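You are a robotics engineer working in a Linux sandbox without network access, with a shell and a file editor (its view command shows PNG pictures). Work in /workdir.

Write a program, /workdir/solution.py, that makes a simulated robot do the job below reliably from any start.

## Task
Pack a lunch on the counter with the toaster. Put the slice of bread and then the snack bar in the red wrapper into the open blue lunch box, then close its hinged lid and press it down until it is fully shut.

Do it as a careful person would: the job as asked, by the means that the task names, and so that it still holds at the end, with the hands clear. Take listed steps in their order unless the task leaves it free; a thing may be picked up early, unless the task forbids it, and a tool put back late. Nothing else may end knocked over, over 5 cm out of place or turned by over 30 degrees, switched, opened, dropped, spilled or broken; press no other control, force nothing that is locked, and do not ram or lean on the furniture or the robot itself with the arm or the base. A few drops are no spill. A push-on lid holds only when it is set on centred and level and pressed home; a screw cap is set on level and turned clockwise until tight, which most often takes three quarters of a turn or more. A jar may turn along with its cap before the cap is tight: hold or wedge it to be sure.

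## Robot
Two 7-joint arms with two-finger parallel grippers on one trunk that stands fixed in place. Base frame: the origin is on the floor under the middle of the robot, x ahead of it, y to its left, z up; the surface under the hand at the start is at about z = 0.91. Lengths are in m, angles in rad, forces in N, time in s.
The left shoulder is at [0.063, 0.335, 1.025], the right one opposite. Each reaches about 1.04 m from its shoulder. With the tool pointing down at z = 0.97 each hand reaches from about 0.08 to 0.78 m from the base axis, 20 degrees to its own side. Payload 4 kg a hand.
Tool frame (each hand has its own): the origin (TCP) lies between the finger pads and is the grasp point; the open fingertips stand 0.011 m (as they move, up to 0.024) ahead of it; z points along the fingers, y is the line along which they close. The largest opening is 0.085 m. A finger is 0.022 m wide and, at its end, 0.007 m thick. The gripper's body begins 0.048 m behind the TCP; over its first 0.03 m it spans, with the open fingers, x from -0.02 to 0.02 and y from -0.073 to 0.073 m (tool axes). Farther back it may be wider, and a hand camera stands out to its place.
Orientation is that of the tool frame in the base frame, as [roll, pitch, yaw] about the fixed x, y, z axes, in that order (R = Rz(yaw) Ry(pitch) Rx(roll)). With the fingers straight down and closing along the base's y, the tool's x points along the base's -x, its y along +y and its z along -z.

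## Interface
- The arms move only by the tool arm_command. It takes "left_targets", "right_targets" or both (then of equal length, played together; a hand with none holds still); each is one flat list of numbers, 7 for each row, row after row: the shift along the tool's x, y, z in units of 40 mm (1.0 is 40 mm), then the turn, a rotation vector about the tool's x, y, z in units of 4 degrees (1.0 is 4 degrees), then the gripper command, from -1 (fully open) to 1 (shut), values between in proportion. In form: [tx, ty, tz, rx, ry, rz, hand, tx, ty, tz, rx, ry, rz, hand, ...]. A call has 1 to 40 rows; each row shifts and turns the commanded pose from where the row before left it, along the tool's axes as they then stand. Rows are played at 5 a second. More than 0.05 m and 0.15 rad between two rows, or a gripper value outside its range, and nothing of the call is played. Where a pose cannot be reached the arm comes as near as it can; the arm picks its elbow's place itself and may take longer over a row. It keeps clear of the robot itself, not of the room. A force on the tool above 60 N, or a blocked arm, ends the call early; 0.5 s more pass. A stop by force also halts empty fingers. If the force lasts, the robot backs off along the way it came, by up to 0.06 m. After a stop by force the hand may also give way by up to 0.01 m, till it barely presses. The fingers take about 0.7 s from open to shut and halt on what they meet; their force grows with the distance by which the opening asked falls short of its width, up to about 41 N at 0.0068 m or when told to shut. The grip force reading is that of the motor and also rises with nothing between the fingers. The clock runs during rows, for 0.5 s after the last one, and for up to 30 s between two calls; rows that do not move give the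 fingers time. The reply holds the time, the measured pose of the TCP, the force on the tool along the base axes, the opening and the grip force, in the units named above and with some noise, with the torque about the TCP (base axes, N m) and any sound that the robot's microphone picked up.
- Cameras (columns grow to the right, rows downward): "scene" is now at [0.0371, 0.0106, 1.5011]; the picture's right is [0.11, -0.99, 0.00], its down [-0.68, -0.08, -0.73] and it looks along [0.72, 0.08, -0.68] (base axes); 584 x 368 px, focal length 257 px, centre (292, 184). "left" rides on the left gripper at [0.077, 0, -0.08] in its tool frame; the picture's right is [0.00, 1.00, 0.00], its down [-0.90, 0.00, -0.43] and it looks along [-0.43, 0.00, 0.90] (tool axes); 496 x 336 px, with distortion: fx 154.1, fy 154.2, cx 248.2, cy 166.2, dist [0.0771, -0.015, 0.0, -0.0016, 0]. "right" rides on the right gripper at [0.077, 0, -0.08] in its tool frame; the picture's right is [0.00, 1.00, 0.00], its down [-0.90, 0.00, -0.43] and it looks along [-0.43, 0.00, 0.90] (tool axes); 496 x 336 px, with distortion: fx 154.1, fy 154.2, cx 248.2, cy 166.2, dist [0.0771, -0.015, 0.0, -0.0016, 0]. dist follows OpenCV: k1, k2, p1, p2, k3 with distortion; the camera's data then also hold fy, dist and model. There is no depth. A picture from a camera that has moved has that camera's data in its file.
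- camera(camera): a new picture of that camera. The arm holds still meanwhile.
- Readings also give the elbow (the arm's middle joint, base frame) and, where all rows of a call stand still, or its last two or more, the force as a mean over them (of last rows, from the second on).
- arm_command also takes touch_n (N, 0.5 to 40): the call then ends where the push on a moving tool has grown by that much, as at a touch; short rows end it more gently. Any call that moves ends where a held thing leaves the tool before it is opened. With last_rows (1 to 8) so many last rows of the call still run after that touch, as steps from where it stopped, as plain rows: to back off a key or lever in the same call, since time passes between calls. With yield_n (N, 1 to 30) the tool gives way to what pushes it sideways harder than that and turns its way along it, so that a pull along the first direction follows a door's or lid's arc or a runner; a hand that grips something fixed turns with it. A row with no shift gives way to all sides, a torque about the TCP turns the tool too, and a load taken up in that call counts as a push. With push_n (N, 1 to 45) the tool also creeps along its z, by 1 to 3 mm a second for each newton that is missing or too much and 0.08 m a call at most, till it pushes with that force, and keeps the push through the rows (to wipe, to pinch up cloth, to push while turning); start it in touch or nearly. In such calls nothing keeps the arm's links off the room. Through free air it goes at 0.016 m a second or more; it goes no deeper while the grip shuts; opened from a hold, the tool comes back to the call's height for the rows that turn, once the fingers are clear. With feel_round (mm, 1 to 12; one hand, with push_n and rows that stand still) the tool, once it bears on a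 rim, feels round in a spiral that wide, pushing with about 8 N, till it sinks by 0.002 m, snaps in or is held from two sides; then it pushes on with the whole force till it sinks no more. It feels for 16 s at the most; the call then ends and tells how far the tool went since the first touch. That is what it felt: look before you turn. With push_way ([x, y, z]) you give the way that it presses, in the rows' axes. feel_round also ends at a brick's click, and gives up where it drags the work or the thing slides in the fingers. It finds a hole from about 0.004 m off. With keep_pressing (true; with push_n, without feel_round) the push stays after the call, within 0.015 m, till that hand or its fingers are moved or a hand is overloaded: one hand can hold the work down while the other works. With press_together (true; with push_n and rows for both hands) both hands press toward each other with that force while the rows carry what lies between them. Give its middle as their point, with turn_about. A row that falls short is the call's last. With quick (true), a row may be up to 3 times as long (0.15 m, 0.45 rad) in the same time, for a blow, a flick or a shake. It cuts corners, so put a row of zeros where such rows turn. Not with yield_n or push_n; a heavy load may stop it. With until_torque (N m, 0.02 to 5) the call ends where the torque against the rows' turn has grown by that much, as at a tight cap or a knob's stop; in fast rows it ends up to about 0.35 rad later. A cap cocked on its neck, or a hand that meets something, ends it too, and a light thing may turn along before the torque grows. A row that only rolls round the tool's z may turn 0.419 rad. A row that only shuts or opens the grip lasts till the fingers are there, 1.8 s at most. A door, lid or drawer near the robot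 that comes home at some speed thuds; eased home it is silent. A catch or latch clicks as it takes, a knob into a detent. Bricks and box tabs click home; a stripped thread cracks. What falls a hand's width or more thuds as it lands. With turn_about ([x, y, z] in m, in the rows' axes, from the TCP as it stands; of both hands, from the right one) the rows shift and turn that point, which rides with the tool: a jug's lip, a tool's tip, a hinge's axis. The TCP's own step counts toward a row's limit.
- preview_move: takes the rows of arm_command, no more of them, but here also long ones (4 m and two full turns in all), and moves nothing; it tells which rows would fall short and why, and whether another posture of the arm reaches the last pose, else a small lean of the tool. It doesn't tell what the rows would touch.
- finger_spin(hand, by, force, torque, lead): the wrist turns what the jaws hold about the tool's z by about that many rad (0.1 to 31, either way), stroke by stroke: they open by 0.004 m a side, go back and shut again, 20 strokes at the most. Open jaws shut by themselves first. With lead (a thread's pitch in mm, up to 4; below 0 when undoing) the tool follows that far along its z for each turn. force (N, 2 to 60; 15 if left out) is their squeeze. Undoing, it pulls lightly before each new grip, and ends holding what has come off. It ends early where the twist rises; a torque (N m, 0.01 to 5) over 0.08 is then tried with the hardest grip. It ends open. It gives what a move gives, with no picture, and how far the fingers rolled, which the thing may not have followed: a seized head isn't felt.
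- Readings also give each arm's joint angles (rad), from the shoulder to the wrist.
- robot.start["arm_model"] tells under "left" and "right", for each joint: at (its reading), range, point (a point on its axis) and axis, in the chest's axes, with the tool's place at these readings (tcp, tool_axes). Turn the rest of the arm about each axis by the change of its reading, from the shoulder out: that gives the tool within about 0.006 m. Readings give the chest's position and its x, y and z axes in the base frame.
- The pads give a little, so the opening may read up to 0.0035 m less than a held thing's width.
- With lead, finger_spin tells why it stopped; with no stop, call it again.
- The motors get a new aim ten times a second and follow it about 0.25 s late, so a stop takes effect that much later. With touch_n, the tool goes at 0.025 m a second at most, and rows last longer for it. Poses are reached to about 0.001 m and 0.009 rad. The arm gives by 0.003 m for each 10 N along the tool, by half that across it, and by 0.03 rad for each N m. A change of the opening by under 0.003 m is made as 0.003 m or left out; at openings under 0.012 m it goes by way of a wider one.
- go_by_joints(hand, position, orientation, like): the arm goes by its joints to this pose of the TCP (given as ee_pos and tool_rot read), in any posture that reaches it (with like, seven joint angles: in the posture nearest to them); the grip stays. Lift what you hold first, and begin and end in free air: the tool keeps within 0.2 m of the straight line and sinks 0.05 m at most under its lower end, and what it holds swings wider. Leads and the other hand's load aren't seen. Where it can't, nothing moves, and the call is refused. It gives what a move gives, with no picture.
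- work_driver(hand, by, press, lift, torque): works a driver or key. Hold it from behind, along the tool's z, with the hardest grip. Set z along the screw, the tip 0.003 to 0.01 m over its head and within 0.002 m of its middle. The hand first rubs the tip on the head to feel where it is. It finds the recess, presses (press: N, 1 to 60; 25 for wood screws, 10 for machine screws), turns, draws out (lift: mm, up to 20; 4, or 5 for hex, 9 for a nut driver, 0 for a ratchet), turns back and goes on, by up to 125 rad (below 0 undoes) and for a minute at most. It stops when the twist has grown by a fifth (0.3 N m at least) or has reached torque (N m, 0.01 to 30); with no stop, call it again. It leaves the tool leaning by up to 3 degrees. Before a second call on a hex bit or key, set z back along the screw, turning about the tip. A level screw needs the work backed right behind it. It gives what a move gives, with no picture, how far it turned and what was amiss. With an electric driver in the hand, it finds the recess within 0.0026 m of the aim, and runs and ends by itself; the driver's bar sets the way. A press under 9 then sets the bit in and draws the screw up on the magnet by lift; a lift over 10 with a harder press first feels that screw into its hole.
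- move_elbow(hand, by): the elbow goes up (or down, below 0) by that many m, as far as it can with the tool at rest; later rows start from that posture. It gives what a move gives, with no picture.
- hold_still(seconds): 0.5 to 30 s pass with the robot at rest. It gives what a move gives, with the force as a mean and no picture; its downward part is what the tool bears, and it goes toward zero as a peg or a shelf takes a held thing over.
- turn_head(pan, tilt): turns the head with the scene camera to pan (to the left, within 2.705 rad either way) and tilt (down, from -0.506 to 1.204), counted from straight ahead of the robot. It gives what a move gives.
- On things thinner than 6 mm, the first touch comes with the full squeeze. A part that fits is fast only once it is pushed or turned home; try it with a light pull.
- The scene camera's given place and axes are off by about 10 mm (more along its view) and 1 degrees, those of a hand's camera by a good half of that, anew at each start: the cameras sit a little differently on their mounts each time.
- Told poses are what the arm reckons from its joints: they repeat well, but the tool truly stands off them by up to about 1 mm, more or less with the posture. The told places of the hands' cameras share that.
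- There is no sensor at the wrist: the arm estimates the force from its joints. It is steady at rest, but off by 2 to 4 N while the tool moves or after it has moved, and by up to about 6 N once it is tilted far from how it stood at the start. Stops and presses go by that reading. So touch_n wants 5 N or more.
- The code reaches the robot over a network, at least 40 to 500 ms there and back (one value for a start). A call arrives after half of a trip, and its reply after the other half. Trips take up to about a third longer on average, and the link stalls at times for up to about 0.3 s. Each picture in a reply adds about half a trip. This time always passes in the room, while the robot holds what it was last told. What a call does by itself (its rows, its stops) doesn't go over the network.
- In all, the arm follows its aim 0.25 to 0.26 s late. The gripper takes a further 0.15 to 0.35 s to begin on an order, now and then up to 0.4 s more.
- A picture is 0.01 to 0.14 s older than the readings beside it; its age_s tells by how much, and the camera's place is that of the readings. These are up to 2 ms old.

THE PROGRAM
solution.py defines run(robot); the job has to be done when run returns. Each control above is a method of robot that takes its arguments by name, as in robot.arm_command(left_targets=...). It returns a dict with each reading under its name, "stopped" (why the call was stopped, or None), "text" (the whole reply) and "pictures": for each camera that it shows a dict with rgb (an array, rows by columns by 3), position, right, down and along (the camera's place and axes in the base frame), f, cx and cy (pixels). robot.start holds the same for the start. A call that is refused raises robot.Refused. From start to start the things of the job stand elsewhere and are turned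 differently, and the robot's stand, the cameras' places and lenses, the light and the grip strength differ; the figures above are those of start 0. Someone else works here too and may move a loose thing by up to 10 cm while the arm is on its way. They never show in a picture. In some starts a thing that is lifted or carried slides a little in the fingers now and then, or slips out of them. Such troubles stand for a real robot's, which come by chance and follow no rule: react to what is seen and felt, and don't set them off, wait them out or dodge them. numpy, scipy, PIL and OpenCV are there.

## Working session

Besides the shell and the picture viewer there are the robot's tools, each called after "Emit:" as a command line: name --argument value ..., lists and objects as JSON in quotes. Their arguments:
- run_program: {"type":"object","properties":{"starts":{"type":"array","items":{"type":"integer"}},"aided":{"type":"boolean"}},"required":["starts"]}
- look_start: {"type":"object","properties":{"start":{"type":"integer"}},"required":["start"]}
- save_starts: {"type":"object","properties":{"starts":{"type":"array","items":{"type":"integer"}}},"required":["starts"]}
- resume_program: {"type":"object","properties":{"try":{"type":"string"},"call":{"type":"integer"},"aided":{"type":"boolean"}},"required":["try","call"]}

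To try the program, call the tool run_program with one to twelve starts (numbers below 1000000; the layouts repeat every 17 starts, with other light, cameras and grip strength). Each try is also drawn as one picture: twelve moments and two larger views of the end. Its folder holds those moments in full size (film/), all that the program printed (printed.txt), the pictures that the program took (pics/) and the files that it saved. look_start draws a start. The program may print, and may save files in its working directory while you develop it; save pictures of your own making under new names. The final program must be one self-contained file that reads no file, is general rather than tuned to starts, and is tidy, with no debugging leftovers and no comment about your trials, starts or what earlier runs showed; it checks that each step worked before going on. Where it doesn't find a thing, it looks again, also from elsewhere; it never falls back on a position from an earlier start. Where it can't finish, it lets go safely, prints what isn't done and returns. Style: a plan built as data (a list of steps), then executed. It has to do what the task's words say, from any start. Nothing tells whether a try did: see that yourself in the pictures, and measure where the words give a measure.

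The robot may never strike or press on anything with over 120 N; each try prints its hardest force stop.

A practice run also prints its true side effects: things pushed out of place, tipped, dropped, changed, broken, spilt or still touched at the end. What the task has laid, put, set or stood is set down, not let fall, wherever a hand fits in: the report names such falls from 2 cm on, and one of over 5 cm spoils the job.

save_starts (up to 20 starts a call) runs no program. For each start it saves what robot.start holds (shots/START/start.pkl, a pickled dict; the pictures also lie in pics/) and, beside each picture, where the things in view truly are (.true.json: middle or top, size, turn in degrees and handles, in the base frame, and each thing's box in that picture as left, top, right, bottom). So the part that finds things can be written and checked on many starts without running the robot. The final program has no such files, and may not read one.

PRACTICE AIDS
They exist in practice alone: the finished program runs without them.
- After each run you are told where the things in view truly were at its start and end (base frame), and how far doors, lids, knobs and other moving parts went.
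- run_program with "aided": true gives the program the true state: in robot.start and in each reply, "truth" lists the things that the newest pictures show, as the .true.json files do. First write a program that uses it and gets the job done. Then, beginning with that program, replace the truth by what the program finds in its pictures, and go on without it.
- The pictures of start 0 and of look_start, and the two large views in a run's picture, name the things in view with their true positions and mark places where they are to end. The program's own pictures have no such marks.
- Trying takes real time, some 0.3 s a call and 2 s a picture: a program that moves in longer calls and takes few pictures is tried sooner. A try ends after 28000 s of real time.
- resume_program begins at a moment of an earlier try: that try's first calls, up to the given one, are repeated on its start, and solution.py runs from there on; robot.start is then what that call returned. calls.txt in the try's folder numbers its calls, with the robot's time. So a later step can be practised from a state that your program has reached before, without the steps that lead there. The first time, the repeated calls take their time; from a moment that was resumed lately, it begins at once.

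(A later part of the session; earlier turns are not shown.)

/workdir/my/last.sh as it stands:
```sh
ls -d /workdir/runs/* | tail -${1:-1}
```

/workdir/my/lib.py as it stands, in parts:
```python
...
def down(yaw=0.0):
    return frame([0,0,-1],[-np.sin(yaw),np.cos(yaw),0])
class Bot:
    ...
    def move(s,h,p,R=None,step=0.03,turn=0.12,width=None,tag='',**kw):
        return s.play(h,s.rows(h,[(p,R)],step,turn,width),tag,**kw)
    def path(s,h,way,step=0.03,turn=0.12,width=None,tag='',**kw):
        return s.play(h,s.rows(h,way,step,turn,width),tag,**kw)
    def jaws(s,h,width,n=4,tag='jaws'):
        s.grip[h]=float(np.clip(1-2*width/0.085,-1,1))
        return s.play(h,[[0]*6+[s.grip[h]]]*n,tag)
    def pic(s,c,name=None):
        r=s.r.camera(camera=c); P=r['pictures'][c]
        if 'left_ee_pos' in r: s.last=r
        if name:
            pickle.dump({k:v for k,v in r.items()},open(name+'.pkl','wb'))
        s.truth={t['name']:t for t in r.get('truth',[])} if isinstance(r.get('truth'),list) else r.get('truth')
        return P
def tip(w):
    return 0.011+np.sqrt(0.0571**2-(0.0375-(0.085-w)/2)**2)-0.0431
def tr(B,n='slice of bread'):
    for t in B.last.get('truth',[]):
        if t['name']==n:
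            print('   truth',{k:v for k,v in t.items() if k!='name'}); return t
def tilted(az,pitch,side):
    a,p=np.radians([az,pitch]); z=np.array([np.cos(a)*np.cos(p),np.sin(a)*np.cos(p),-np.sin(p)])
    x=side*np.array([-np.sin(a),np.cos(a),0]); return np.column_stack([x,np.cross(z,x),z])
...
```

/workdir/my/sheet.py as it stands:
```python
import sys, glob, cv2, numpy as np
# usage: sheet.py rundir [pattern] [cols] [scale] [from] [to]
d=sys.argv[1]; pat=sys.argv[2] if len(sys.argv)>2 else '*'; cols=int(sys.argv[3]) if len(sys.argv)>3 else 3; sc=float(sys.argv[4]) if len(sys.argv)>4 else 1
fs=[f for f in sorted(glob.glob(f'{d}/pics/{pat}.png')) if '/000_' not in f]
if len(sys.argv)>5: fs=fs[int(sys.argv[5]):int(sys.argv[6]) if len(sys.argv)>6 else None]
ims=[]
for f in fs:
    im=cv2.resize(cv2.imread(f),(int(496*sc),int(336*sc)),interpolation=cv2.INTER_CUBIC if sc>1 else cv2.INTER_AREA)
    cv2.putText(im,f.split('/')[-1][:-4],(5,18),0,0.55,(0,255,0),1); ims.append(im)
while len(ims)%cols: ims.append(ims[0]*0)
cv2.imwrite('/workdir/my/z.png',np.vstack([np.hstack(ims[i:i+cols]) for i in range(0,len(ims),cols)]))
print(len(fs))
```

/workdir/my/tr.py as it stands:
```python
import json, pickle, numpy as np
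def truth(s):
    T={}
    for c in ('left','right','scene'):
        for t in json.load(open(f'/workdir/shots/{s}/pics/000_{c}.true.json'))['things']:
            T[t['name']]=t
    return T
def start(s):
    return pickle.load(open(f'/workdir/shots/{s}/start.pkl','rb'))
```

```bash
cd /workdir; sed -n 7,22p $(sh my/last.sh)/printed.txt | cut -c1-200; python3 my/sheet.py $(sh my/last.sh) '*' 4 0.85 4 12
```

```text
 left t 12.7 [0.3163, 0.0492, 1.1026] [-3.134, 0.002, -3.14] F [0.0, 0.2, -1.6] w 0.0653 0.1 stop None []
gbj left t 23.8 [0.2645, 0.0506, 1.0707] [2.358, 0.002, 1.575] F [-0.9, -2.2, -0.4] w 0.0653 0.2 stop None []
   q [1.037, 0.04, -0.597, 2.058, -2.283, -1.262, -0.433] like [ 1.16  0.14 -0.5   2.18 -2.19 -1.16 -0.65]
[1.037, 0.04, -0.597, 2.058, -2.283, -1.262, -0.433]
 left t 28.1 [0.314, 0.05, 0.9214] [2.358, -0.002, 1.565] F [-2.7, 0.3, 1.9] w 0.0653 0.1 stop None []
[1.103, 0.379, -0.424, 2.325, -1.838, -0.986, -0.986]
   truth {'centre': [0.347, 0.05, 0.916], 'corners': [[0.393, -0.001, 0.913], [0.396, 0.097, 0.917], [0.294, 0.094, 0.915], [0.296, 0.005, 0.914]], 'top_z': 0.923}
lift left t 31.4 [0.3389, 0.0498, 0.9901] [2.356, 0.0, 1.574] F [-0.7, -0.8, -1.5] w 0.0653 0.5 stop None []
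   truth {'centre': [0.36, 0.05, 0.932], 'corners': [[0.399, 0.0, 0.92], [0.402, 0.097, 0.916], [0.32, 0.094, 0.957], [0.32, 0.004, 0.962]], 'top_z': 0.974}
close left t 34.0 [0.3173, 0.0496, 0.9772] [2.354, -0.002, 1.567] F [1.5, -3.2, 0.1] w 0.018 0.4 stop None []
close left t 35.5 [0.3149, 0.0509, 0.9754] [2.357, -0.002, 1.568] F [1.3, -3.1, 0.3] w 0.0105 0.9 stop None []
   truth {'centre': [0.361, 0.05, 0.931], 'corners': [[0.4, -0.001, 0.92], [0.405, 0.097, 0.917], [0.319, 0.095, 0.952], [0.318, 0.006, 0.957]], 'top_z': 0.97}
 left t 37.7 [0.3444, 0.0506, 1.0258] [2.356, 0.004, 1.574] F [-0.7, -0.7, -1.0] w 0.0105 0.9 stop None []
   truth {'centre': [0.374, 0.05, 0.965], 'corners': [[0.39, -0.004, 0.931], [0.391, 0.105, 0.931], [0.348, 0.095, 1.004], [0.348, 0.005, 1.005]], 'top_z': 1.02}
 left t 42.9 [0.7595, 0.0144, 1.0757] [2.527, -0.002, 1.571] F [-1.3, -0.6, -0.7] w 0.0105 0.9 stop None []
   truth {'centre': [0.766, 0.015, 1.008], 'corners': [[0.774, -0.032, 1.054], [0.772, 0.064, 1.04], [0.752, 0.07, 0.973], [0.753, -0.038, 0.971]], 'top_z': 1.067}
8
```

View /workdir/my/z.png

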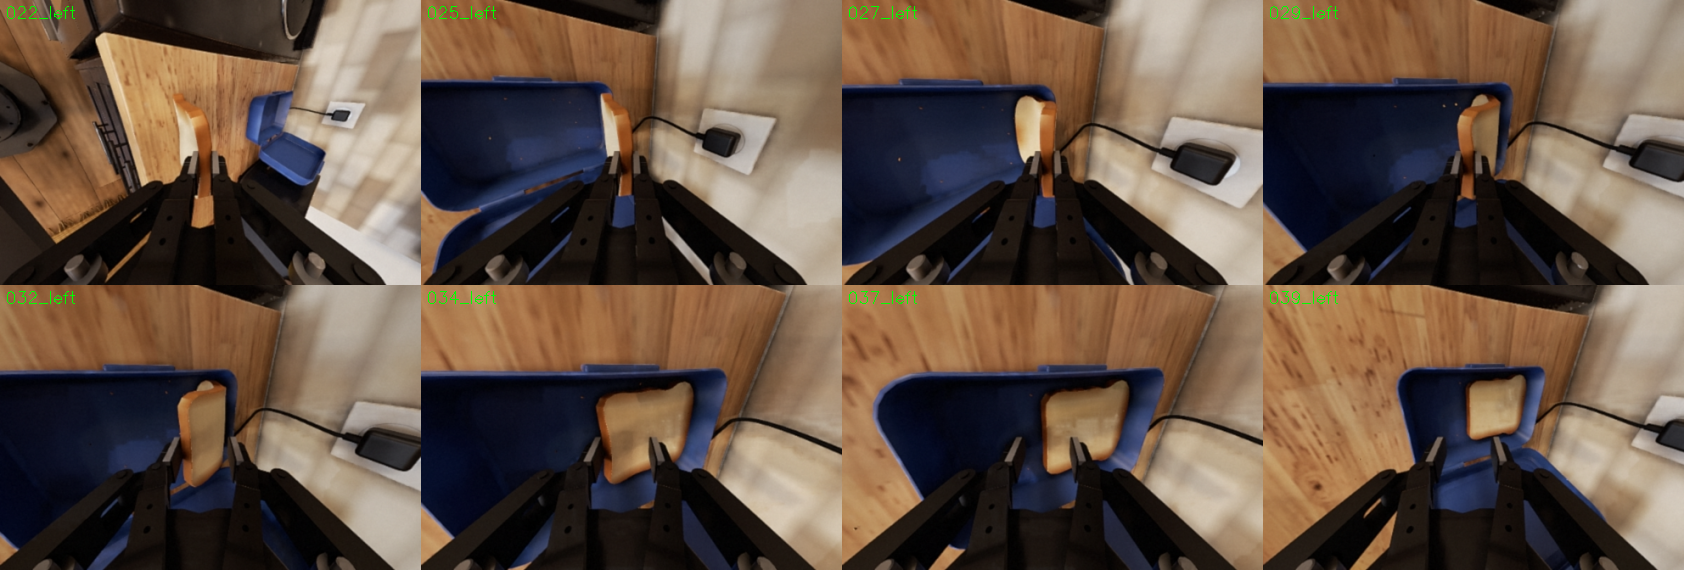

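```bash
cd /workdir; cat > my/e9.py <<'E'
def run(robot):
    B=Bot(robot); h='right'
    B.path('left',[([0.55,0.05,1.12],None),([0.45,0.25,1.15],None)])
    print(B.last['left_joint angles'])
    R=down(np.radians(90))
    B.move(h,[0.352,-0.134,1.0],R,width=0.055); print(B.last['right_joint angles'])
    B.pic(h,'bar')
    z=0.91+0.003+tip(0.034)
    B.move(h,[0.352,-0.134,z],R,step=0.01)
    for w in (0.040,0.036,0.032):
        B.jaws(h,w)
    B.pic(h)
    B.move(h,[0.352,-0.134,1.02],R,step=0.01); B.pic(h); tr(B,'snack bar')
    R=down(0)
    B.path(h,[([0.5,0.0,1.05],R),([0.735,0.03,1.02],R)],step=0.02); print(B.last['right_joint angles'])
    B.pic(h); tr(B,'snack bar')
    B.move(h,[0.735,0.03,z+0.019],R,step=0.005); B.pic(h); tr(B,'snack bar')
    B.jaws(h,0.045)
    B.move(h,[0.72,0.03,1.02],R,step=0.01); B.pic(h); tr(B,'snack bar')
    B.path(h,[([0.5,0.0,1.1],R),([0.35,-0.25,1.15],R)])
    h='left'
    R=tilted(0,45,1)
    P=np.array([0.69,-0.056,0.954])
    def at(a,r,o): 
        a=np.radians(a); return P+r*np.array([0,np.cos(a),np.sin(a)])+o*np.array([0,-np.sin(a),np.cos(a)])
    # one closed fingertip behind the lid
    B.move(h,[0.6,-0.1,1.17],R,width=0.0); print(B.last['left_joint angles'])
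    P[0]=0.712
    f=lambda a:at(a,0.125,0.034)-R[:,2]*0.024
    B.move(h,f(108)+[0,0,0.06],R); B.move(h,f(108),R,step=0.01); B.pic(h); B.pic('scene')
    last=108
    for a in (90,75,60,45):
        B.path(h,[(f(x),R) for x in np.linspace(last,a,6)[1:]],step=0.01); last=a
        B.pic(h); tr(B,'lunch box lid'); tr(B,'lunch box')
    B.pic('scene')
E
cat my/lib.py my/e9.py > solution.py
```

```text
(no output)
```

Emit:
resume_program --try "runs/011_start0" --call 31 --aided true

```text
start 0: the program ran to its end; ended at 99 s after 33 calls; force stops 0; side effects: snack bar was dropped, not set down; snack bar was let fall 10 cm into its place; picture: runs/012_start0/film.png
truly, at the start (base frame, m): slice of bread middle [0.422, 0.044, 0.917]; lunch box middle [0.712, 0.015, 0.931], turned 180.0 degrees; snack bar middle [0.352, -0.134, 0.921], turned 90.0 degrees; lunch box lid middle [0.711, -0.097, 1.02], turned to 105.0 degrees (shut 0.0, open 105.0); lime middle [0.45, -0.305, 0.933], turned -90.0 degrees; range oven dial middle [0.332, 0.25, 0.857], turned to 0.0 degrees (shut 0.0, open 260.0); toaster browning dial middle [0.571, -0.28, 0.948], turned to 100.0 degrees (shut 0.0, open 250.0); toaster lever middle [0.681, -0.25, 1.036], slid to -0.0 (shut 0.0, open 0.076); range front right knob middle [0.332, 0.354, 0.857], turned to 180.0 degrees (shut 180.0, open 0.0); toaster middle [0.712, -0.25, 1.005], turned -90.0 degrees
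truly, at the end (base frame, m): slice of bread middle [0.752, 0.015, 0.921]; lunch box middle [0.712, 0.015, 0.932], turned 180.0 degrees; snack bar middle [0.485, -0.069, 0.921], turned 25.0 degrees; lunch box lid middle [0.711, -0.097, 1.02], turned to 105.0 degrees (shut 0.0, open 105.0); toaster cancel button middle [0.575, -0.22, 0.948], slid to -0.0 (shut 0.0, open 0.002); toaster browning dial middle [0.571, -0.28, 0.948], turned to 100.0 degrees (shut 0.0, open 250.0); lime middle [0.45, -0.305, 0.933], turned -90.0 degrees; toaster lever middle [0.681, -0.25, 1.036], slid to -0.0 (shut 0.0, open 0.076); top stove counter drawer middle [0.574, -0.14, 0.778], slid to 0.0 (shut 0.0, open 0.475); toaster middle [0.712, -0.25, 1.005], turned -90.0 degrees; range oven dial middle [0.332, 0.25, 0.857], turned to 0.0 degrees (shut 0.0, open 260.0); toaster plug middle [0.935, 0.0, 1.08], turned -90.0 degrees; toaster cord middle [0.876, -0.082, 0.937]; second stove counter drawer middle [0.574, -0.14, 0.635], slid to 0.0 (shut 0.0, open 0.475)
truly, parts that move: lunch box lid turns from 0 (shut) to 105 (open) degrees: 105 at the start, 105 to 105 on the way, 105 at the end; range oven dial turns from 0 (shut) to 260 (open) degrees: 0 at the start, 0 to 0 on the way, 0 at the end; toaster browning dial turns from 0 (shut) to 250 (open) degrees: 100 at the start, 100 to 100 on the way, 100 at the end; toaster lever slides from 0 (shut) to 76 (open) mm: -0 at the start, -0 to -0 on the way, -0 at the end; range front right knob turns from 180 (shut) to 0 (open) degrees: 180 at the start, 180 to 180 on the way, 180 at the end; top stove counter drawer slides from 0 (shut) to 475 (open) mm: 0 at the start, 0 to 0 on the way, 0 at the end; second stove counter drawer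 slides from 0 (shut) to 475 (open) mm: 0 at the start, 0 to 0 on the way, 0 at the end; range back right knob turns from 180 (shut) to 0 (open) degrees: 180 at the start, 180 to 180 on the way, 180 at the end
021, -2.695] F [-0.8, -0.4, 1.0] w 0.0455 0.0 stop None ['heard: thud']
 right t 87.6 [0.4739, -0.0388, 1.0395] [3.12, 0.021, -2.704] F [-0.8, -0.1, 0.9] w 0.0455 0.1 stop None []
   truth {'centre': [0.485, -0.069, 0.921], 'size': [0.125, 0.034, 0.021], 'yaw': 25.0, 'tilt': 0, 'foot_top_z': [0.91, 0.931]}
 right t 88.8 [0.4747, -0.0391, 1.0405] [3.124, 0.03, -2.712] F [-0.6, 0.1, 0.5] w 0.0455 0.0 stop None []
 left t 91.2 [0.5373, 0.0469, 1.1608] [2.504, -0.002, 1.571] F [-1.7, -0.5, 1.2] w 0.0 32.9 stop None []
[0.346, 0.274, -0.574, 1.41, -2.447, -1.14, 0.518]
 left t 92.1 [0.5371, 0.0472, 1.1611] [2.504, -0.002, 1.569] F [-1.6, -0.5, 1.4] w 0.0 32.9 stop None []
 left t 93.0 [0.5371, 0.0472, 1.161] [2.504, -0.002, 1.569] F [-1.5, -0.5, 1.3] w 0.0 32.5 stop None []
 left t 94.6 [0.5372, 0.0472, 1.161] [2.504, -0.002, 1.569] F [-1.5, -0.6, 1.3] w 0.0 33.6 stop None []
   truth {'centre': [0.711, -0.097, 1.02], 'handles': [[0.711, -0.099, 1.091]], 'moves': 'turns', 'axis': [1.0, -0.01, 0.0], 'pivot': [0.712, -0.056, 0.955], 'now': 105.0, 'shut_open': [0.0, 105.0]}
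   truth {'centre': [0.712, 0.015, 0.932], 'size': [0.21, 0.138, 0.043], 'yaw': 180.0, 'tilt': 0, 'foot_top_z': [0.91, 0.953]}
 left t 95.8 [0.5372, 0.0472, 1.161] [2.504, -0.002, 1.569] F [-1.5, -0.5, 1.4] w 0.0 33.3 stop None []
   truth {'centre': [0.711, -0.097, 1.02], 'handles': [[0.711, -0.099, 1.091]], 'moves': 'turns', 'axis': [1.0, -0.01, 0.0], 'pivot': [0.712, -0.056, 0.955], 'now': 105.0, 'shut_open': [0.0, 105.0]}
   truth {'centre': [0.712, 0.015, 0.932], 'size': [0.21, 0.138, 0.043], 'yaw': 180.0, 'tilt': 0, 'foot_top_z': [0.91, 0.953]}
 left t 97.0 [0.5371, 0.0472, 1.161] [2.504, -0.002, 1.569] F [-1.5, -0.6, 1.4] w 0.0 32.7 stop None []
   truth {'centre': [0.711, -0.097, 1.02], 'handles': [[0.711, -0.099, 1.091]], 'moves': 'turns', 'axis': [1.0, -0.01, 0.0], 'pivot': [0.712, -0.056, 0.955], 'now': 105.0, 'shut_open': [0.0, 105.0]}
   truth {'centre': [0.712, 0.015, 0.932], 'size': [0.21, 0.138, 0.043], 'yaw': 180.0, 'tilt': 0, 'foot_top_z': [0.91, 0.953]}
 left t 98.1 [0.5372, 0.0472, 1.161] [2.504, -0.002, 1.569] F [-1.4, -0.5, 1.3] w 0.0 33.1 stop None []
   truth {'centre': [0.711, -0.097, 1.02], 'handles': [[0.711, -0.099, 1.091]], 'moves': 'turns', 'axis': [1.0, -0.01, 0.0], 'pivot': [0.712, -0.056, 0.955], 'now': 105.0, 'shut_open': [0.0, 105.0]}
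   truth {'centre': [0.712, 0.015, 0.932], 'size': [0.21, 0.138, 0.043], 'yaw': 180.0, 'tilt': 0, 'foot_top_z': [0.91, 0.953]}
```

```bash
cd /workdir; head -22 $(sh my/last.sh)/printed.txt | cut -c1-170; python3 my/sheet.py $(sh my/last.sh) '*' 4 0.85 -13
```

```text
 left t 60.7 [0.4493, 0.2501, 1.1497] [2.702, -0.002, 1.571] F [2.0, -3.5, 0.9] w 0.0447 0.0 stop None []
[-0.086, -0.103, -0.333, 1.71, -3.058, -1.103, 1.295]
 right t 68.1 [0.3517, -0.1333, 0.9995] [3.142, 0.0, -1.566] F [-0.1, 0.1, 1.8] w 0.0553 0.0 stop None []
[2.796, -1.005, 1.173, 1.869, 0.908, 1.726, 3.021]
 right t 70.5 [0.3517, -0.1342, 0.9362] [3.14, -0.002, -1.574] F [-0.7, 0.3, 0.9] w 0.0553 0.0 stop None []
jaws right t 72.4 [0.3518, -0.1342, 0.9364] [3.14, -0.002, -1.574] F [-0.7, 0.3, 0.9] w 0.04 0.1 stop None []
jaws right t 74.3 [0.3518, -0.1342, 0.9364] [3.14, -0.002, -1.574] F [-0.8, 0.3, 1.0] w 0.036 0.0 stop None []
jaws right t 76.0 [0.3517, -0.1342, 0.9364] [3.14, -0.002, -1.574] F [-0.8, 0.2, 1.1] w 0.0335 18.0 stop None []
 right t 78.7 [0.3517, -0.1345, 1.0206] [3.14, -0.002, -1.574] F [-0.4, 0.6, -0.9] w 0.0335 18.3 stop None []
   truth {'centre': [0.352, -0.134, 1.005], 'size': [0.125, 0.034, 0.021], 'yaw': 90.0, 'tilt': 0, 'foot_top_z': [0.994, 1.015]}
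 right t 81.7 [0.4551, -0.0413, 1.0421] [3.14, 0.011, -2.66] F [-2.5, -0.5, 0.1] w 0.0335 18.0 stop None []
[3.058, -0.86, 1.588, 1.342, 0.876, 1.698, 2.321]
   truth {'centre': [0.456, -0.041, 1.026], 'size': [0.125, 0.034, 0.021], 'yaw': 28.0, 'tilt': 1, 'foot_top_z': [1.015, 1.037]}
 right t 84.5 [0.4712, -0.0393, 1.0391] [3.12, 0.02, -2.695] F [-0.7, -0.4, 0.4] w 0.0335 17.2 stop None []
   truth {'centre': [0.472, -0.039, 1.023], 'size': [0.125, 0.034, 0.021], 'yaw': 26.0, 'tilt': 2, 'foot_top_z': [1.011, 1.035]}
jaws right t 86.7 [0.4711, -0.0394, 1.0394] [3.12, 0.021, -2.695] F [-0.8, -0.4, 1.0] w 0.0455 0.0 stop None ['heard: thud']
 right t 87.6 [0.4739, -0.0388, 1.0395] [3.12, 0.021, -2.704] F [-0.8, -0.1, 0.9] w 0.0455 0.1 stop None []
   truth {'centre': [0.485, -0.069, 0.921], 'size': [0.125, 0.034, 0.021], 'yaw': 25.0, 'tilt': 0, 'foot_top_z': [0.91, 0.931]}
 right t 88.8 [0.4747, -0.0391, 1.0405] [3.124, 0.03, -2.712] F [-0.6, 0.1, 0.5] w 0.0455 0.0 stop None []
 left t 91.2 [0.5373, 0.0469, 1.1608] [2.504, -0.002, 1.571] F [-1.7, -0.5, 1.2] w 0.0 32.9 stop None []
[0.346, 0.274, -0.574, 1.41, -2.447, -1.14, 0.518]
 left t 92.1 [0.5371, 0.0472, 1.1611] [2.504, -0.002, 1.569] F [-1.6, -0.5, 1.4] w 0.0 32.9 stop None []
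13
```

View /workdir/my/z.png

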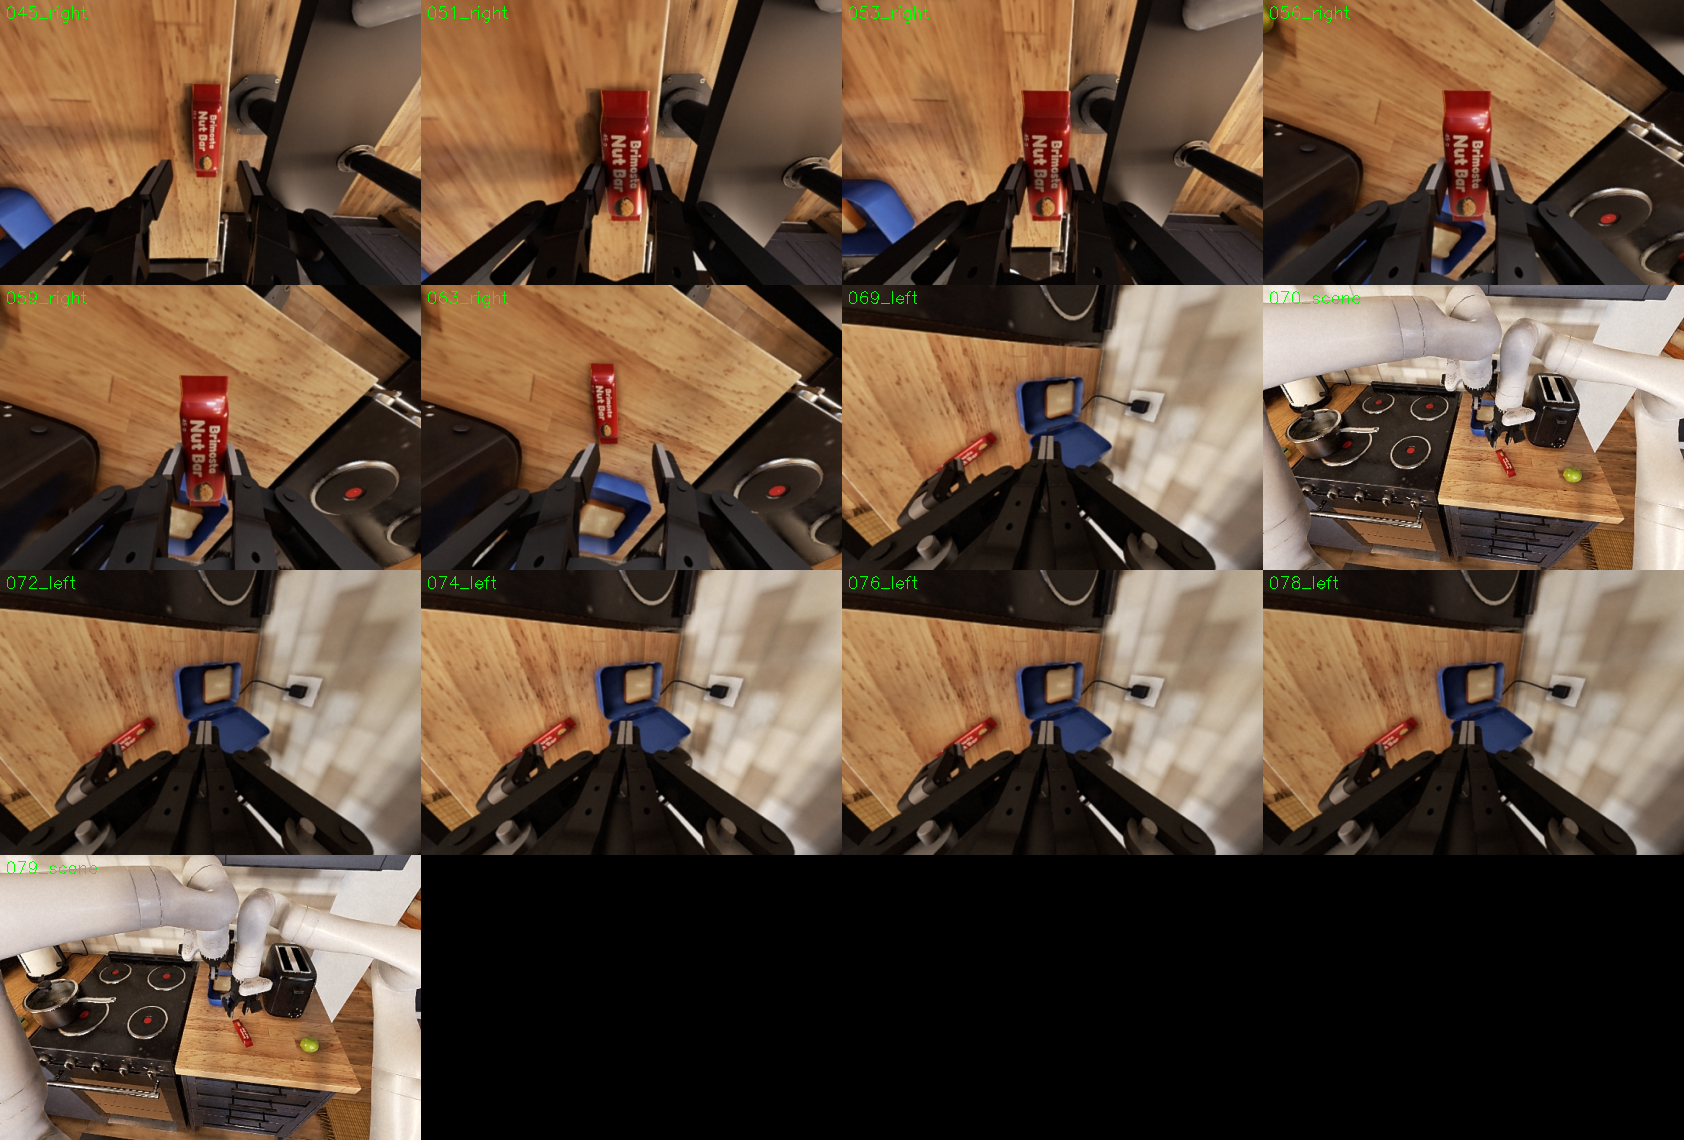

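```bash
cd /workdir; cat > my/e9.py <<'E'
def lid(B):
    T={t['name']:t for t in B.last['truth']}
    print('   lid',T['lunch box lid']['now'],T['lunch box']['centre'],T['lunch box']['yaw'],T['lunch box']['tilt'])
def run(robot):
    B=Bot(robot)
    B.move('right',[0.3,-0.35,1.15])
    h='left'
    R=tilted(0,45,1)
    P=np.array([0.712,-0.056,0.954])
    def at(a,r,o): 
        a=np.radians(a); return P+r*np.array([0,np.cos(a),np.sin(a)])+o*np.array([0,-np.sin(a),np.cos(a)])
    B.move(h,[0.62,0.03,1.15],R,width=0.002); B.pic(h,'box_a')
    B.move(h,[0.65,-0.1,1.17],R); print(B.last['left_joint angles']); B.pic(h,'box_b')
    f=lambda a:at(a,0.122,0.036)-R[:,2]*0.024
    B.move(h,f(108)+[0,0,0.06],R); B.move(h,f(108),R,step=0.01); B.pic(h); B.pic('scene')
    last=108
    for a in (90,75,60,45):
        B.path(h,[(f(x),R) for x in np.linspace(last,a,6)[1:]],step=0.01); last=a
        B.pic(h); lid(B)
    B.pic('scene')
E
cat my/lib.py my/e9.py > solution.py
```

```text
(no output)
```

Emit:
resume_program --try "runs/011_start0" --call 31 --aided true

```text
start 0: the program ran to its end; ended at 76 s after 18 calls; force stops 0; side effects: none; picture: runs/013_start0/film.png
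truly, at the start (base frame, m): slice of bread middle [0.422, 0.044, 0.917]; lunch box middle [0.712, 0.015, 0.931], turned 180.0 degrees; snack bar middle [0.352, -0.134, 0.921], turned 90.0 degrees; lunch box lid middle [0.711, -0.097, 1.02], turned to 105.0 degrees (shut 0.0, open 105.0); lime middle [0.45, -0.305, 0.933], turned -90.0 degrees; range oven dial middle [0.332, 0.25, 0.857], turned to 0.0 degrees (shut 0.0, open 260.0); toaster browning dial middle [0.571, -0.28, 0.948], turned to 100.0 degrees (shut 0.0, open 250.0); toaster lever middle [0.681, -0.25, 1.036], slid to -0.0 (shut 0.0, open 0.076); range front right knob middle [0.332, 0.354, 0.857], turned to 180.0 degrees (shut 180.0, open 0.0); toaster middle [0.712, -0.25, 1.005], turned -90.0 degrees
truly, at the end (base frame, m): lunch box middle [0.712, 0.054, 0.931], turned -180.0 degrees; snack bar middle [0.352, -0.134, 0.921], turned 90.0 degrees; lunch box lid middle [0.712, 0.056, 0.98], turned to 2.6 degrees (shut 0.0, open 105.0); toaster plug middle [0.935, 0.0, 1.08], turned -90.0 degrees; toaster cord middle [0.876, -0.082, 0.937]; toaster lever middle [0.681, -0.25, 1.036], slid to -0.0 (shut 0.0, open 0.076); lime middle [0.45, -0.305, 0.933], turned -90.0 degrees; toaster middle [0.712, -0.25, 1.005], turned -90.0 degrees; toaster cancel button middle [0.575, -0.22, 0.948], slid to -0.0 (shut 0.0, open 0.002); toaster browning dial middle [0.571, -0.28, 0.948], turned to 100.0 degrees (shut 0.0, open 250.0); top stove counter drawer middle [0.574, -0.14, 0.778], slid to 0.0 (shut 0.0, open 0.475)
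truly, parts that move: lunch box lid turns from 0 (shut) to 105 (open) degrees: 105 at the start, 2.6 to 105 on the way, 2.6 at the end; range oven dial turns from 0 (shut) to 260 (open) degrees: 0 at the start, 0 to 0 on the way, 0 at the end; toaster browning dial turns from 0 (shut) to 250 (open) degrees: 100 at the start, 100 to 100 on the way, 100 at the end; toaster lever slides from 0 (shut) to 76 (open) mm: -0 at the start, -0 to -0 on the way, -0 at the end; range front right knob turns from 180 (shut) to 0 (open) degrees: 180 at the start, 180 to 180 on the way, 180 at the end; toaster cancel button slides from 0 (shut) to 2 (open) mm: -0 at the start, -0 to -0 on the way, -0 at the end; top stove counter drawer slides from 0 (shut) to 475 (open) mm: 0 at the start, 0 to 0 on the way, 0 at the end; second stove counter drawer slides from 0 (shut) to 475 (open) mm: 0 at the start, 0 to 0 on the way, 0 at the end
 right t 59.4 [0.3002, -0.3502, 1.1493] [3.138, 0.0, -3.142] F [-0.9, 0.0, 1.2] w 0.0853 0.0 stop None []
 left t 61.0 [0.6201, 0.0301, 1.1496] [2.36, 0.005, 1.567] F [-1.7, -1.4, 0.6] w 0.002 0.0 stop None []
 left t 63.0 [0.6501, -0.1003, 1.1703] [2.356, -0.007, 1.571] F [-1.4, -0.3, -0.2] w 0.002 0.2 stop None []
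[0.728, 0.679, -0.339, 0.81, -2.264, -1.25, 0.527]
 left t 64.8 [0.6952, -0.1286, 1.1351] [2.354, 0.003, 1.569] F [-1.6, -0.8, 1.4] w 0.002 0.1 stop None []
 left t 66.6 [0.6951, -0.1274, 1.0769] [2.351, 0.001, 1.573] F [-1.3, -0.9, 3.1] w 0.002 0.2 stop None []
 left t 68.9 [0.6955, -0.0922, 1.0935] [2.363, 0.004, 1.571] F [0.1, -2.6, -1.2] w 0.002 0.0 stop None []
   lid 105.0 [0.712, 0.054, 0.931] -180.0 0
 left t 70.9 [0.6944, -0.0595, 1.0974] [2.354, 0.001, 1.573] F [0.1, -2.9, 0.3] w 0.002 0.3 stop None []
   lid 90.7 [0.712, 0.054, 0.931] -180.0 0
 left t 73.0 [0.6956, -0.0252, 1.0956] [2.355, -0.005, 1.571] F [-0.6, -1.5, 2.4] w 0.002 0.1 stop None []
   lid 74.4 [0.712, 0.054, 0.931] -180.0 0
 left t 75.0 [0.695, 0.0044, 1.0828] [2.353, 0.002, 1.571] F [-1.6, -1.5, 1.1] w 0.002 0.1 stop None []
   lid 2.6 [0.712, 0.054, 0.931] -180.0 0
```

```bash
cd /workdir; python3 my/sheet.py $(sh my/last.sh) '*' 3 1 -9
```

```text
9
```

View /workdir/my/z.png

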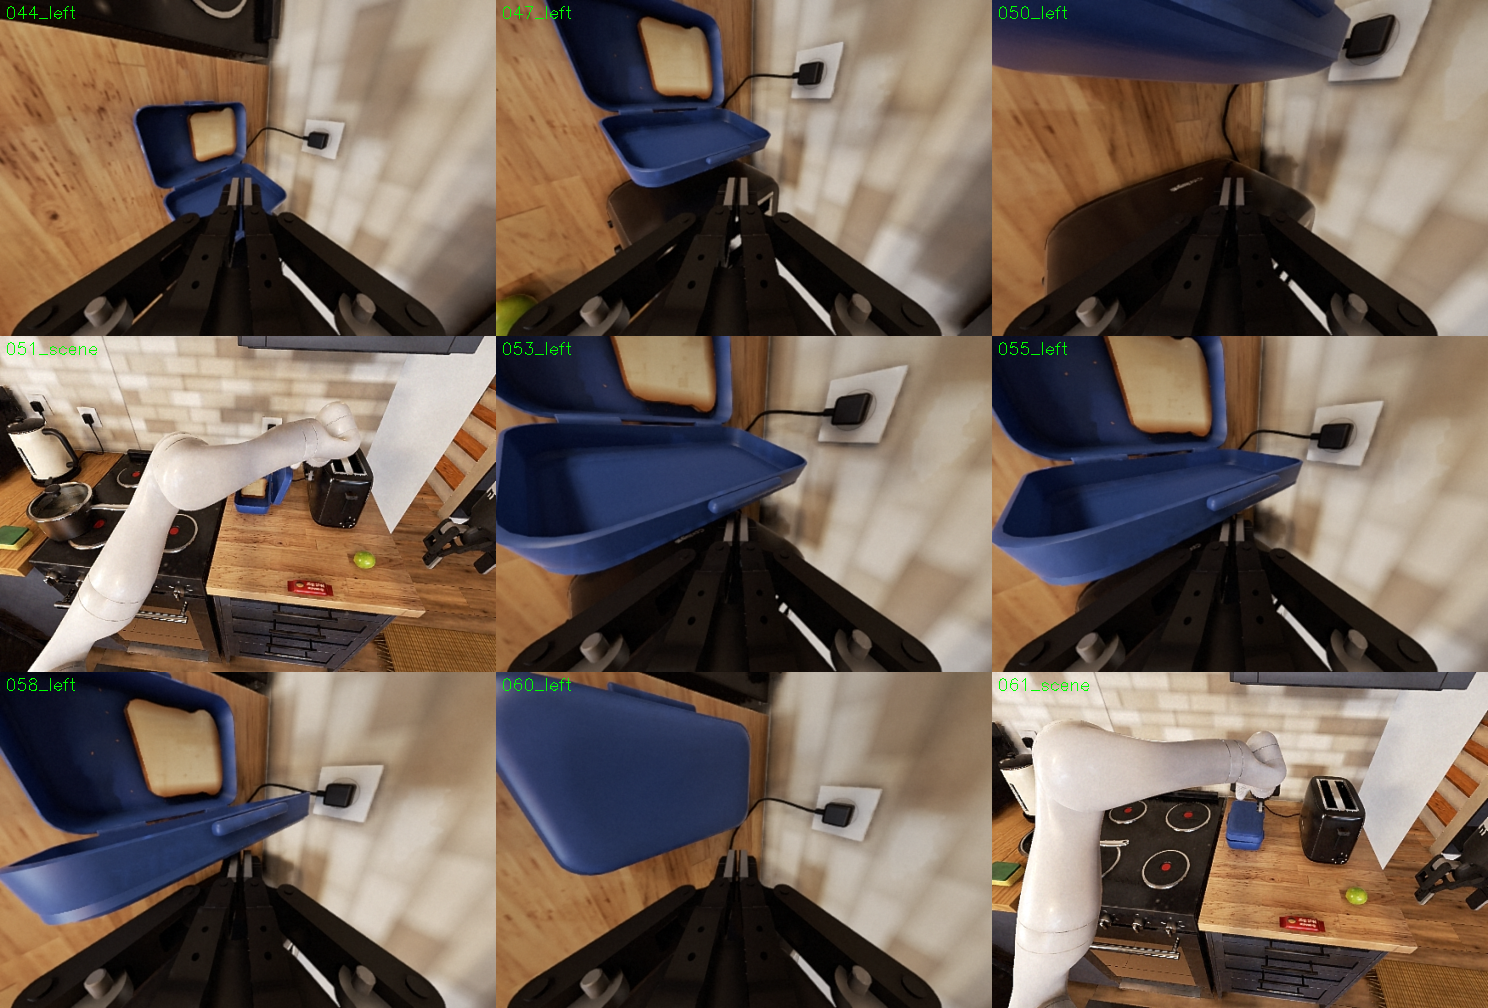

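```bash
cd /workdir; tail -2 runs/013_start0/calls.txt; cat > my/e10.py <<'E'
def lid(B):
    T={t['name']:t for t in B.last['truth']}
    print('   lid',T['lunch box lid']['now'],T['lunch box']['centre'],T['lunch box']['yaw'],T['lunch box']['tilt'])
def run(robot):
    B=Bot(robot); h='left'
    R=tilted(0,70,1)
    f=lambda z:np.array([0.712,0.054+0.05,z])-R[:,2]*0.024
    B.move(h,f(1.05),R,width=0.002); B.pic(h,'ajar'); lid(B)
    B.move(h,f(0.995),R,step=0.01)
    for z in (0.989,0.986,0.983,0.980,0.977,0.974,0.971):
        B.move(h,f(z),R,step=0.002)
        if z in (0.983,0.980,0.977,0.974,0.971): B.pic(h); lid(B)
    B.move(h,f(1.05),R,step=0.01); B.pic(h,'shut'); lid(B)
E
cat my/lib.py my/e10.py > solution.py
```

```text
48 75.2 s camera
49 75.5 s camera
```

Emit:
resume_program --try "runs/013_start0" --call 49 --aided true

```text
start 0: the program ran to its end; ended at 96 s after 17 calls; force stops 0; side effects: none; picture: runs/014_start0/film.png
truly, at the start (base frame, m): slice of bread middle [0.422, 0.044, 0.917]; lunch box middle [0.712, 0.015, 0.931], turned 180.0 degrees; snack bar middle [0.352, -0.134, 0.921], turned 90.0 degrees; lunch box lid middle [0.711, -0.097, 1.02], turned to 105.0 degrees (shut 0.0, open 105.0); lime middle [0.45, -0.305, 0.933], turned -90.0 degrees; range oven dial middle [0.332, 0.25, 0.857], turned to 0.0 degrees (shut 0.0, open 260.0); toaster browning dial middle [0.571, -0.28, 0.948], turned to 100.0 degrees (shut 0.0, open 250.0); toaster lever middle [0.681, -0.25, 1.036], slid to -0.0 (shut 0.0, open 0.076); range front right knob middle [0.332, 0.354, 0.857], turned to 180.0 degrees (shut 180.0, open 0.0); toaster middle [0.712, -0.25, 1.005], turned -90.0 degrees
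truly, at the end (base frame, m): lunch box middle [0.715, 0.052, 0.931], turned -180.0 degrees; snack bar middle [0.352, -0.134, 0.921], turned 90.0 degrees; lunch box lid middle [0.715, 0.054, 0.977], turned to -0.0 degrees (shut 0.0, open 105.0); toaster plug middle [0.935, 0.0, 1.08], turned -90.0 degrees; lime middle [0.45, -0.305, 0.933], turned -90.0 degrees; toaster cord middle [0.876, -0.082, 0.937]; toaster browning dial middle [0.571, -0.28, 0.948], turned to 100.0 degrees (shut 0.0, open 250.0); toaster lever middle [0.681, -0.25, 1.036], slid to -0.0 (shut 0.0, open 0.076); toaster middle [0.712, -0.25, 1.005], turned -90.0 degrees; toaster cancel button middle [0.575, -0.22, 0.948], slid to -0.0 (shut 0.0, open 0.002); top stove counter drawer middle [0.574, -0.14, 0.778], slid to 0.0 (shut 0.0, open 0.475)
truly, parts that move: lunch box lid turns from 0 (shut) to 105 (open) degrees: 105 at the start, -0 to 105 on the way, -0 at the end; range oven dial turns from 0 (shut) to 260 (open) degrees: 0 at the start, 0 to 0 on the way, 0 at the end; toaster browning dial turns from 0 (shut) to 250 (open) degrees: 100 at the start, 100 to 100 on the way, 100 at the end; toaster lever slides from 0 (shut) to 76 (open) mm: -0 at the start, -0 to -0 on the way, -0 at the end; range front right knob turns from 180 (shut) to 0 (open) degrees: 180 at the start, 180 to 180 on the way, 180 at the end; toaster cancel button slides from 0 (shut) to 2 (open) mm: -0 at the start, -0 to -0 on the way, -0 at the end; top stove counter drawer slides from 0 (shut) to 475 (open) mm: 0 at the start, 0 to 0 on the way, 0 at the end; second stove counter drawer slides from 0 (shut) to 475 (open) mm: 0 at the start, 0 to 0 on the way, 0 at the end
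 left t 77.1 [0.7033, 0.1034, 1.073] [2.796, 0.005, 1.567] F [-0.5, -3.0, 0.7] w 0.002 0.0 stop None []
   lid 2.6 [0.712, 0.054, 0.931] -180.0 0
 left t 79.4 [0.7041, 0.1048, 1.0174] [2.796, -0.007, 1.571] F [1.3, -1.8, 2.3] w 0.002 0.0 stop None []
 left t 80.7 [0.7038, 0.1044, 1.0132] [2.782, 0.0, 1.573] F [1.1, -1.3, 6.7] w 0.0015 0.2 stop None []
 left t 82.0 [0.7042, 0.1044, 1.0121] [2.788, 0.0, 1.574] F [-1.2, 0.1, 10.2] w 0.0015 0.0 stop None []
 left t 83.5 [0.7033, 0.1034, 1.0068] [2.791, 0.003, 1.569] F [-0.7, -0.5, 11.3] w 0.0025 0.1 stop None ['heard: click']
   lid -0.0 [0.715, 0.052, 0.931] -180.0 0
 left t 85.1 [0.7036, 0.1031, 1.0065] [2.794, 0.0, 1.569] F [-0.8, -1.3, 15.2] w 0.0027 1.2 stop None []
   lid -0.0 [0.715, 0.052, 0.931] -180.0 0
 left t 87.3 [0.7038, 0.1029, 1.0062] [2.782, 0.002, 1.57] F [-2.6, 0.8, 21.7] w 0.0025 2.8 stop None []
   lid -0.0 [0.716, 0.051, 0.931] -180.0 0
 left t 89.9 [0.7045, 0.1031, 1.0063] [2.782, 0.007, 1.567] F [-2.7, 0.8, 30.1] w 0.0025 10.3 stop None []
   lid -0.0 [0.716, 0.051, 0.931] -180.0 0
 left t 93.5 [0.7049, 0.1031, 1.0078] [2.77, 0.003, 1.575] F [-0.5, 1.3, 4.2] w 0.0 9.5 stop stopped in row 7 (left hand): the arm was blocked; the commanded pose is now the measured one []
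   lid -0.0 [0.715, 0.051, 0.931] -180.0 0
 left t 95.9 [0.7035, 0.1036, 1.0698] [2.791, 0.0, 1.564] F [0.1, -2.7, 0.5] w 0.002 0.0 stop None []
   lid -0.0 [0.715, 0.052, 0.931] -180.0 0
```

```bash
cd /workdir; cat > my/k3.py <<'E'
import sys; sys.path.insert(0,'my')
from tr import *; from kin import *; from lib import *
st=start(0)
def track(K,q,way,W=None):
    q=np.array(q,float)
    for p1,R1 in way:
        p0,R0,_,_=K.fk(q); rv=Rot.from_matrix(R0.T@R1).as_rotvec()
        for u in np.linspace(0,1,21)[1:]:
            q,ok=K.ik(p0+(np.array(p1)-p0)*u,R0@Rot.from_rotvec(rv*u).as_matrix(),q)
    return q
def case(h,q0,q1,via=()):
    K=Kin(st,h); p,R,P,_=K.fk(np.array(q1))
    q=track(K,q0,[*via,(p,R)])
    print('sim ',np.array(q1),P[3]); print('mine',q,K.fk(q)[2][3]); print()
case('left',[1.037, 0.04, -0.597, 2.058, -2.283, -1.262, -0.433],[1.103, 0.379, -0.424, 2.325, -1.838, -0.986, -0.986])
case('left',[0.995, 0.122, -0.374, 2.14, 1.03, 1.004, 2.709],[0.799, 0.194, -0.278, 1.977, 1.005, 0.85, 3.005])
case('left',[1.103, 0.379, -0.424, 2.325, -1.838, -0.986, -0.986],[0.41, 0.806, -0.384, 0.773, -2.457, -1.131, 0.808],[([0.3444,0.0506,1.0258],tilted(0,45,1))])
case('left',st['left_joint angles'],[0.445, 0.792, -0.106, 1.012, -0.15, 1.73, 2.608])
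case('left',st['left_joint angles'],[1.164, 0.143, -0.499, 2.183, 0.956, 1.161, 2.494],[([0.4227,0.044,0.95],down(-0.26)),([0.3457,0.05,1.0],down())])
case('right',st['right_joint angles'],[0.478, -0.031, 0.033, 1.714, 0.0, 1.459, 2.697])
case('right',st['right_joint angles'],[1.133, -0.14, 1.028, 1.428, 0.122, 1.784, 3.058])
E
python3 my/k3.py; for d in runs/011_start0 runs/013_start0 runs/014_start0; do stat -c '%y %n' $d/solution.py $d/film.png $d/pics/000_left.png; done
```

```text
sim  [ 1.103  0.379 -0.424  2.325 -1.838 -0.986 -0.986] [0.1344 0.1959 1.4167]
mine [ 1.0528  0.39   -0.4893  2.3235 -1.8304 -1.0131 -0.9946] [0.1431 0.1965 1.4151]

sim  [ 0.799  0.194 -0.278  1.977  1.005  0.85   3.005] [0.1194 0.277  1.438 ]
mine [ 0.8085  0.1931 -0.2667  1.9775  1.003   0.8477  3.0066] [0.1186 0.2767 1.4381]

sim  [ 0.41   0.806 -0.384  0.773 -2.457 -1.131  0.808] [0.3392 0.215  1.3179]
mine [ 0.4179  0.8029 -0.3597  0.7739 -2.4781 -1.1256  0.8153] [0.3375 0.2131 1.3187]

sim  [ 0.445  0.792 -0.106  1.012 -0.15   1.73   2.608] [0.3322 0.2062 1.3209]
mine [ 0.4489  0.7914 -0.0972  1.0123 -0.155   1.7306  2.6117] [0.3316 0.2052 1.321 ]

sim  [ 1.164  0.143 -0.499  2.183  0.956  1.161  2.494] [0.0882 0.2802 1.4417]
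mine [ 1.2078  0.1384 -0.4495  2.1842  0.9509  1.1534  2.5   ] [0.0852 0.2805 1.442 ]

sim  [ 0.478 -0.031  0.033  1.714  0.     1.459  2.697] [ 0.0511 -0.3407  1.4454]
mine [ 0.4896 -0.0314  0.0441  1.7143  0.0004  1.4591  2.6964] [ 0.0511 -0.3408  1.4454]

sim  [ 1.133 -0.14   1.028  1.428  0.122  1.784  3.058] [ 0.045  -0.3819  1.4422]
mine [ 1.1435 -0.1425  1.0344  1.4281  0.1247  1.7844  3.0543] [ 0.0452 -0.383   1.4421]

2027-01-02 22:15:35.674700089 +0000 runs/011_start0/solution.py
1970-01-01 00:00:00.000000000 +0000 runs/011_start0/film.png
1970-01-01 00:00:00.000000000 +0000 runs/011_start0/pics/000_left.png
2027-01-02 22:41:47.127187289 +0000 runs/013_start0/solution.py
1970-01-01 00:00:00.000000000 +0000 runs/013_start0/film.png
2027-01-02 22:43:53.107828727 +0000 runs/014_start0/solution.py
1970-01-01 00:00:00.000000000 +0000 runs/014_start0/film.pngstat: cannot statx 'runs/013_start0/pics/000_left.png': No such file or directory
stat: cannot statx 'runs/014_start0/pics/000_left.png': No such file or directory
```

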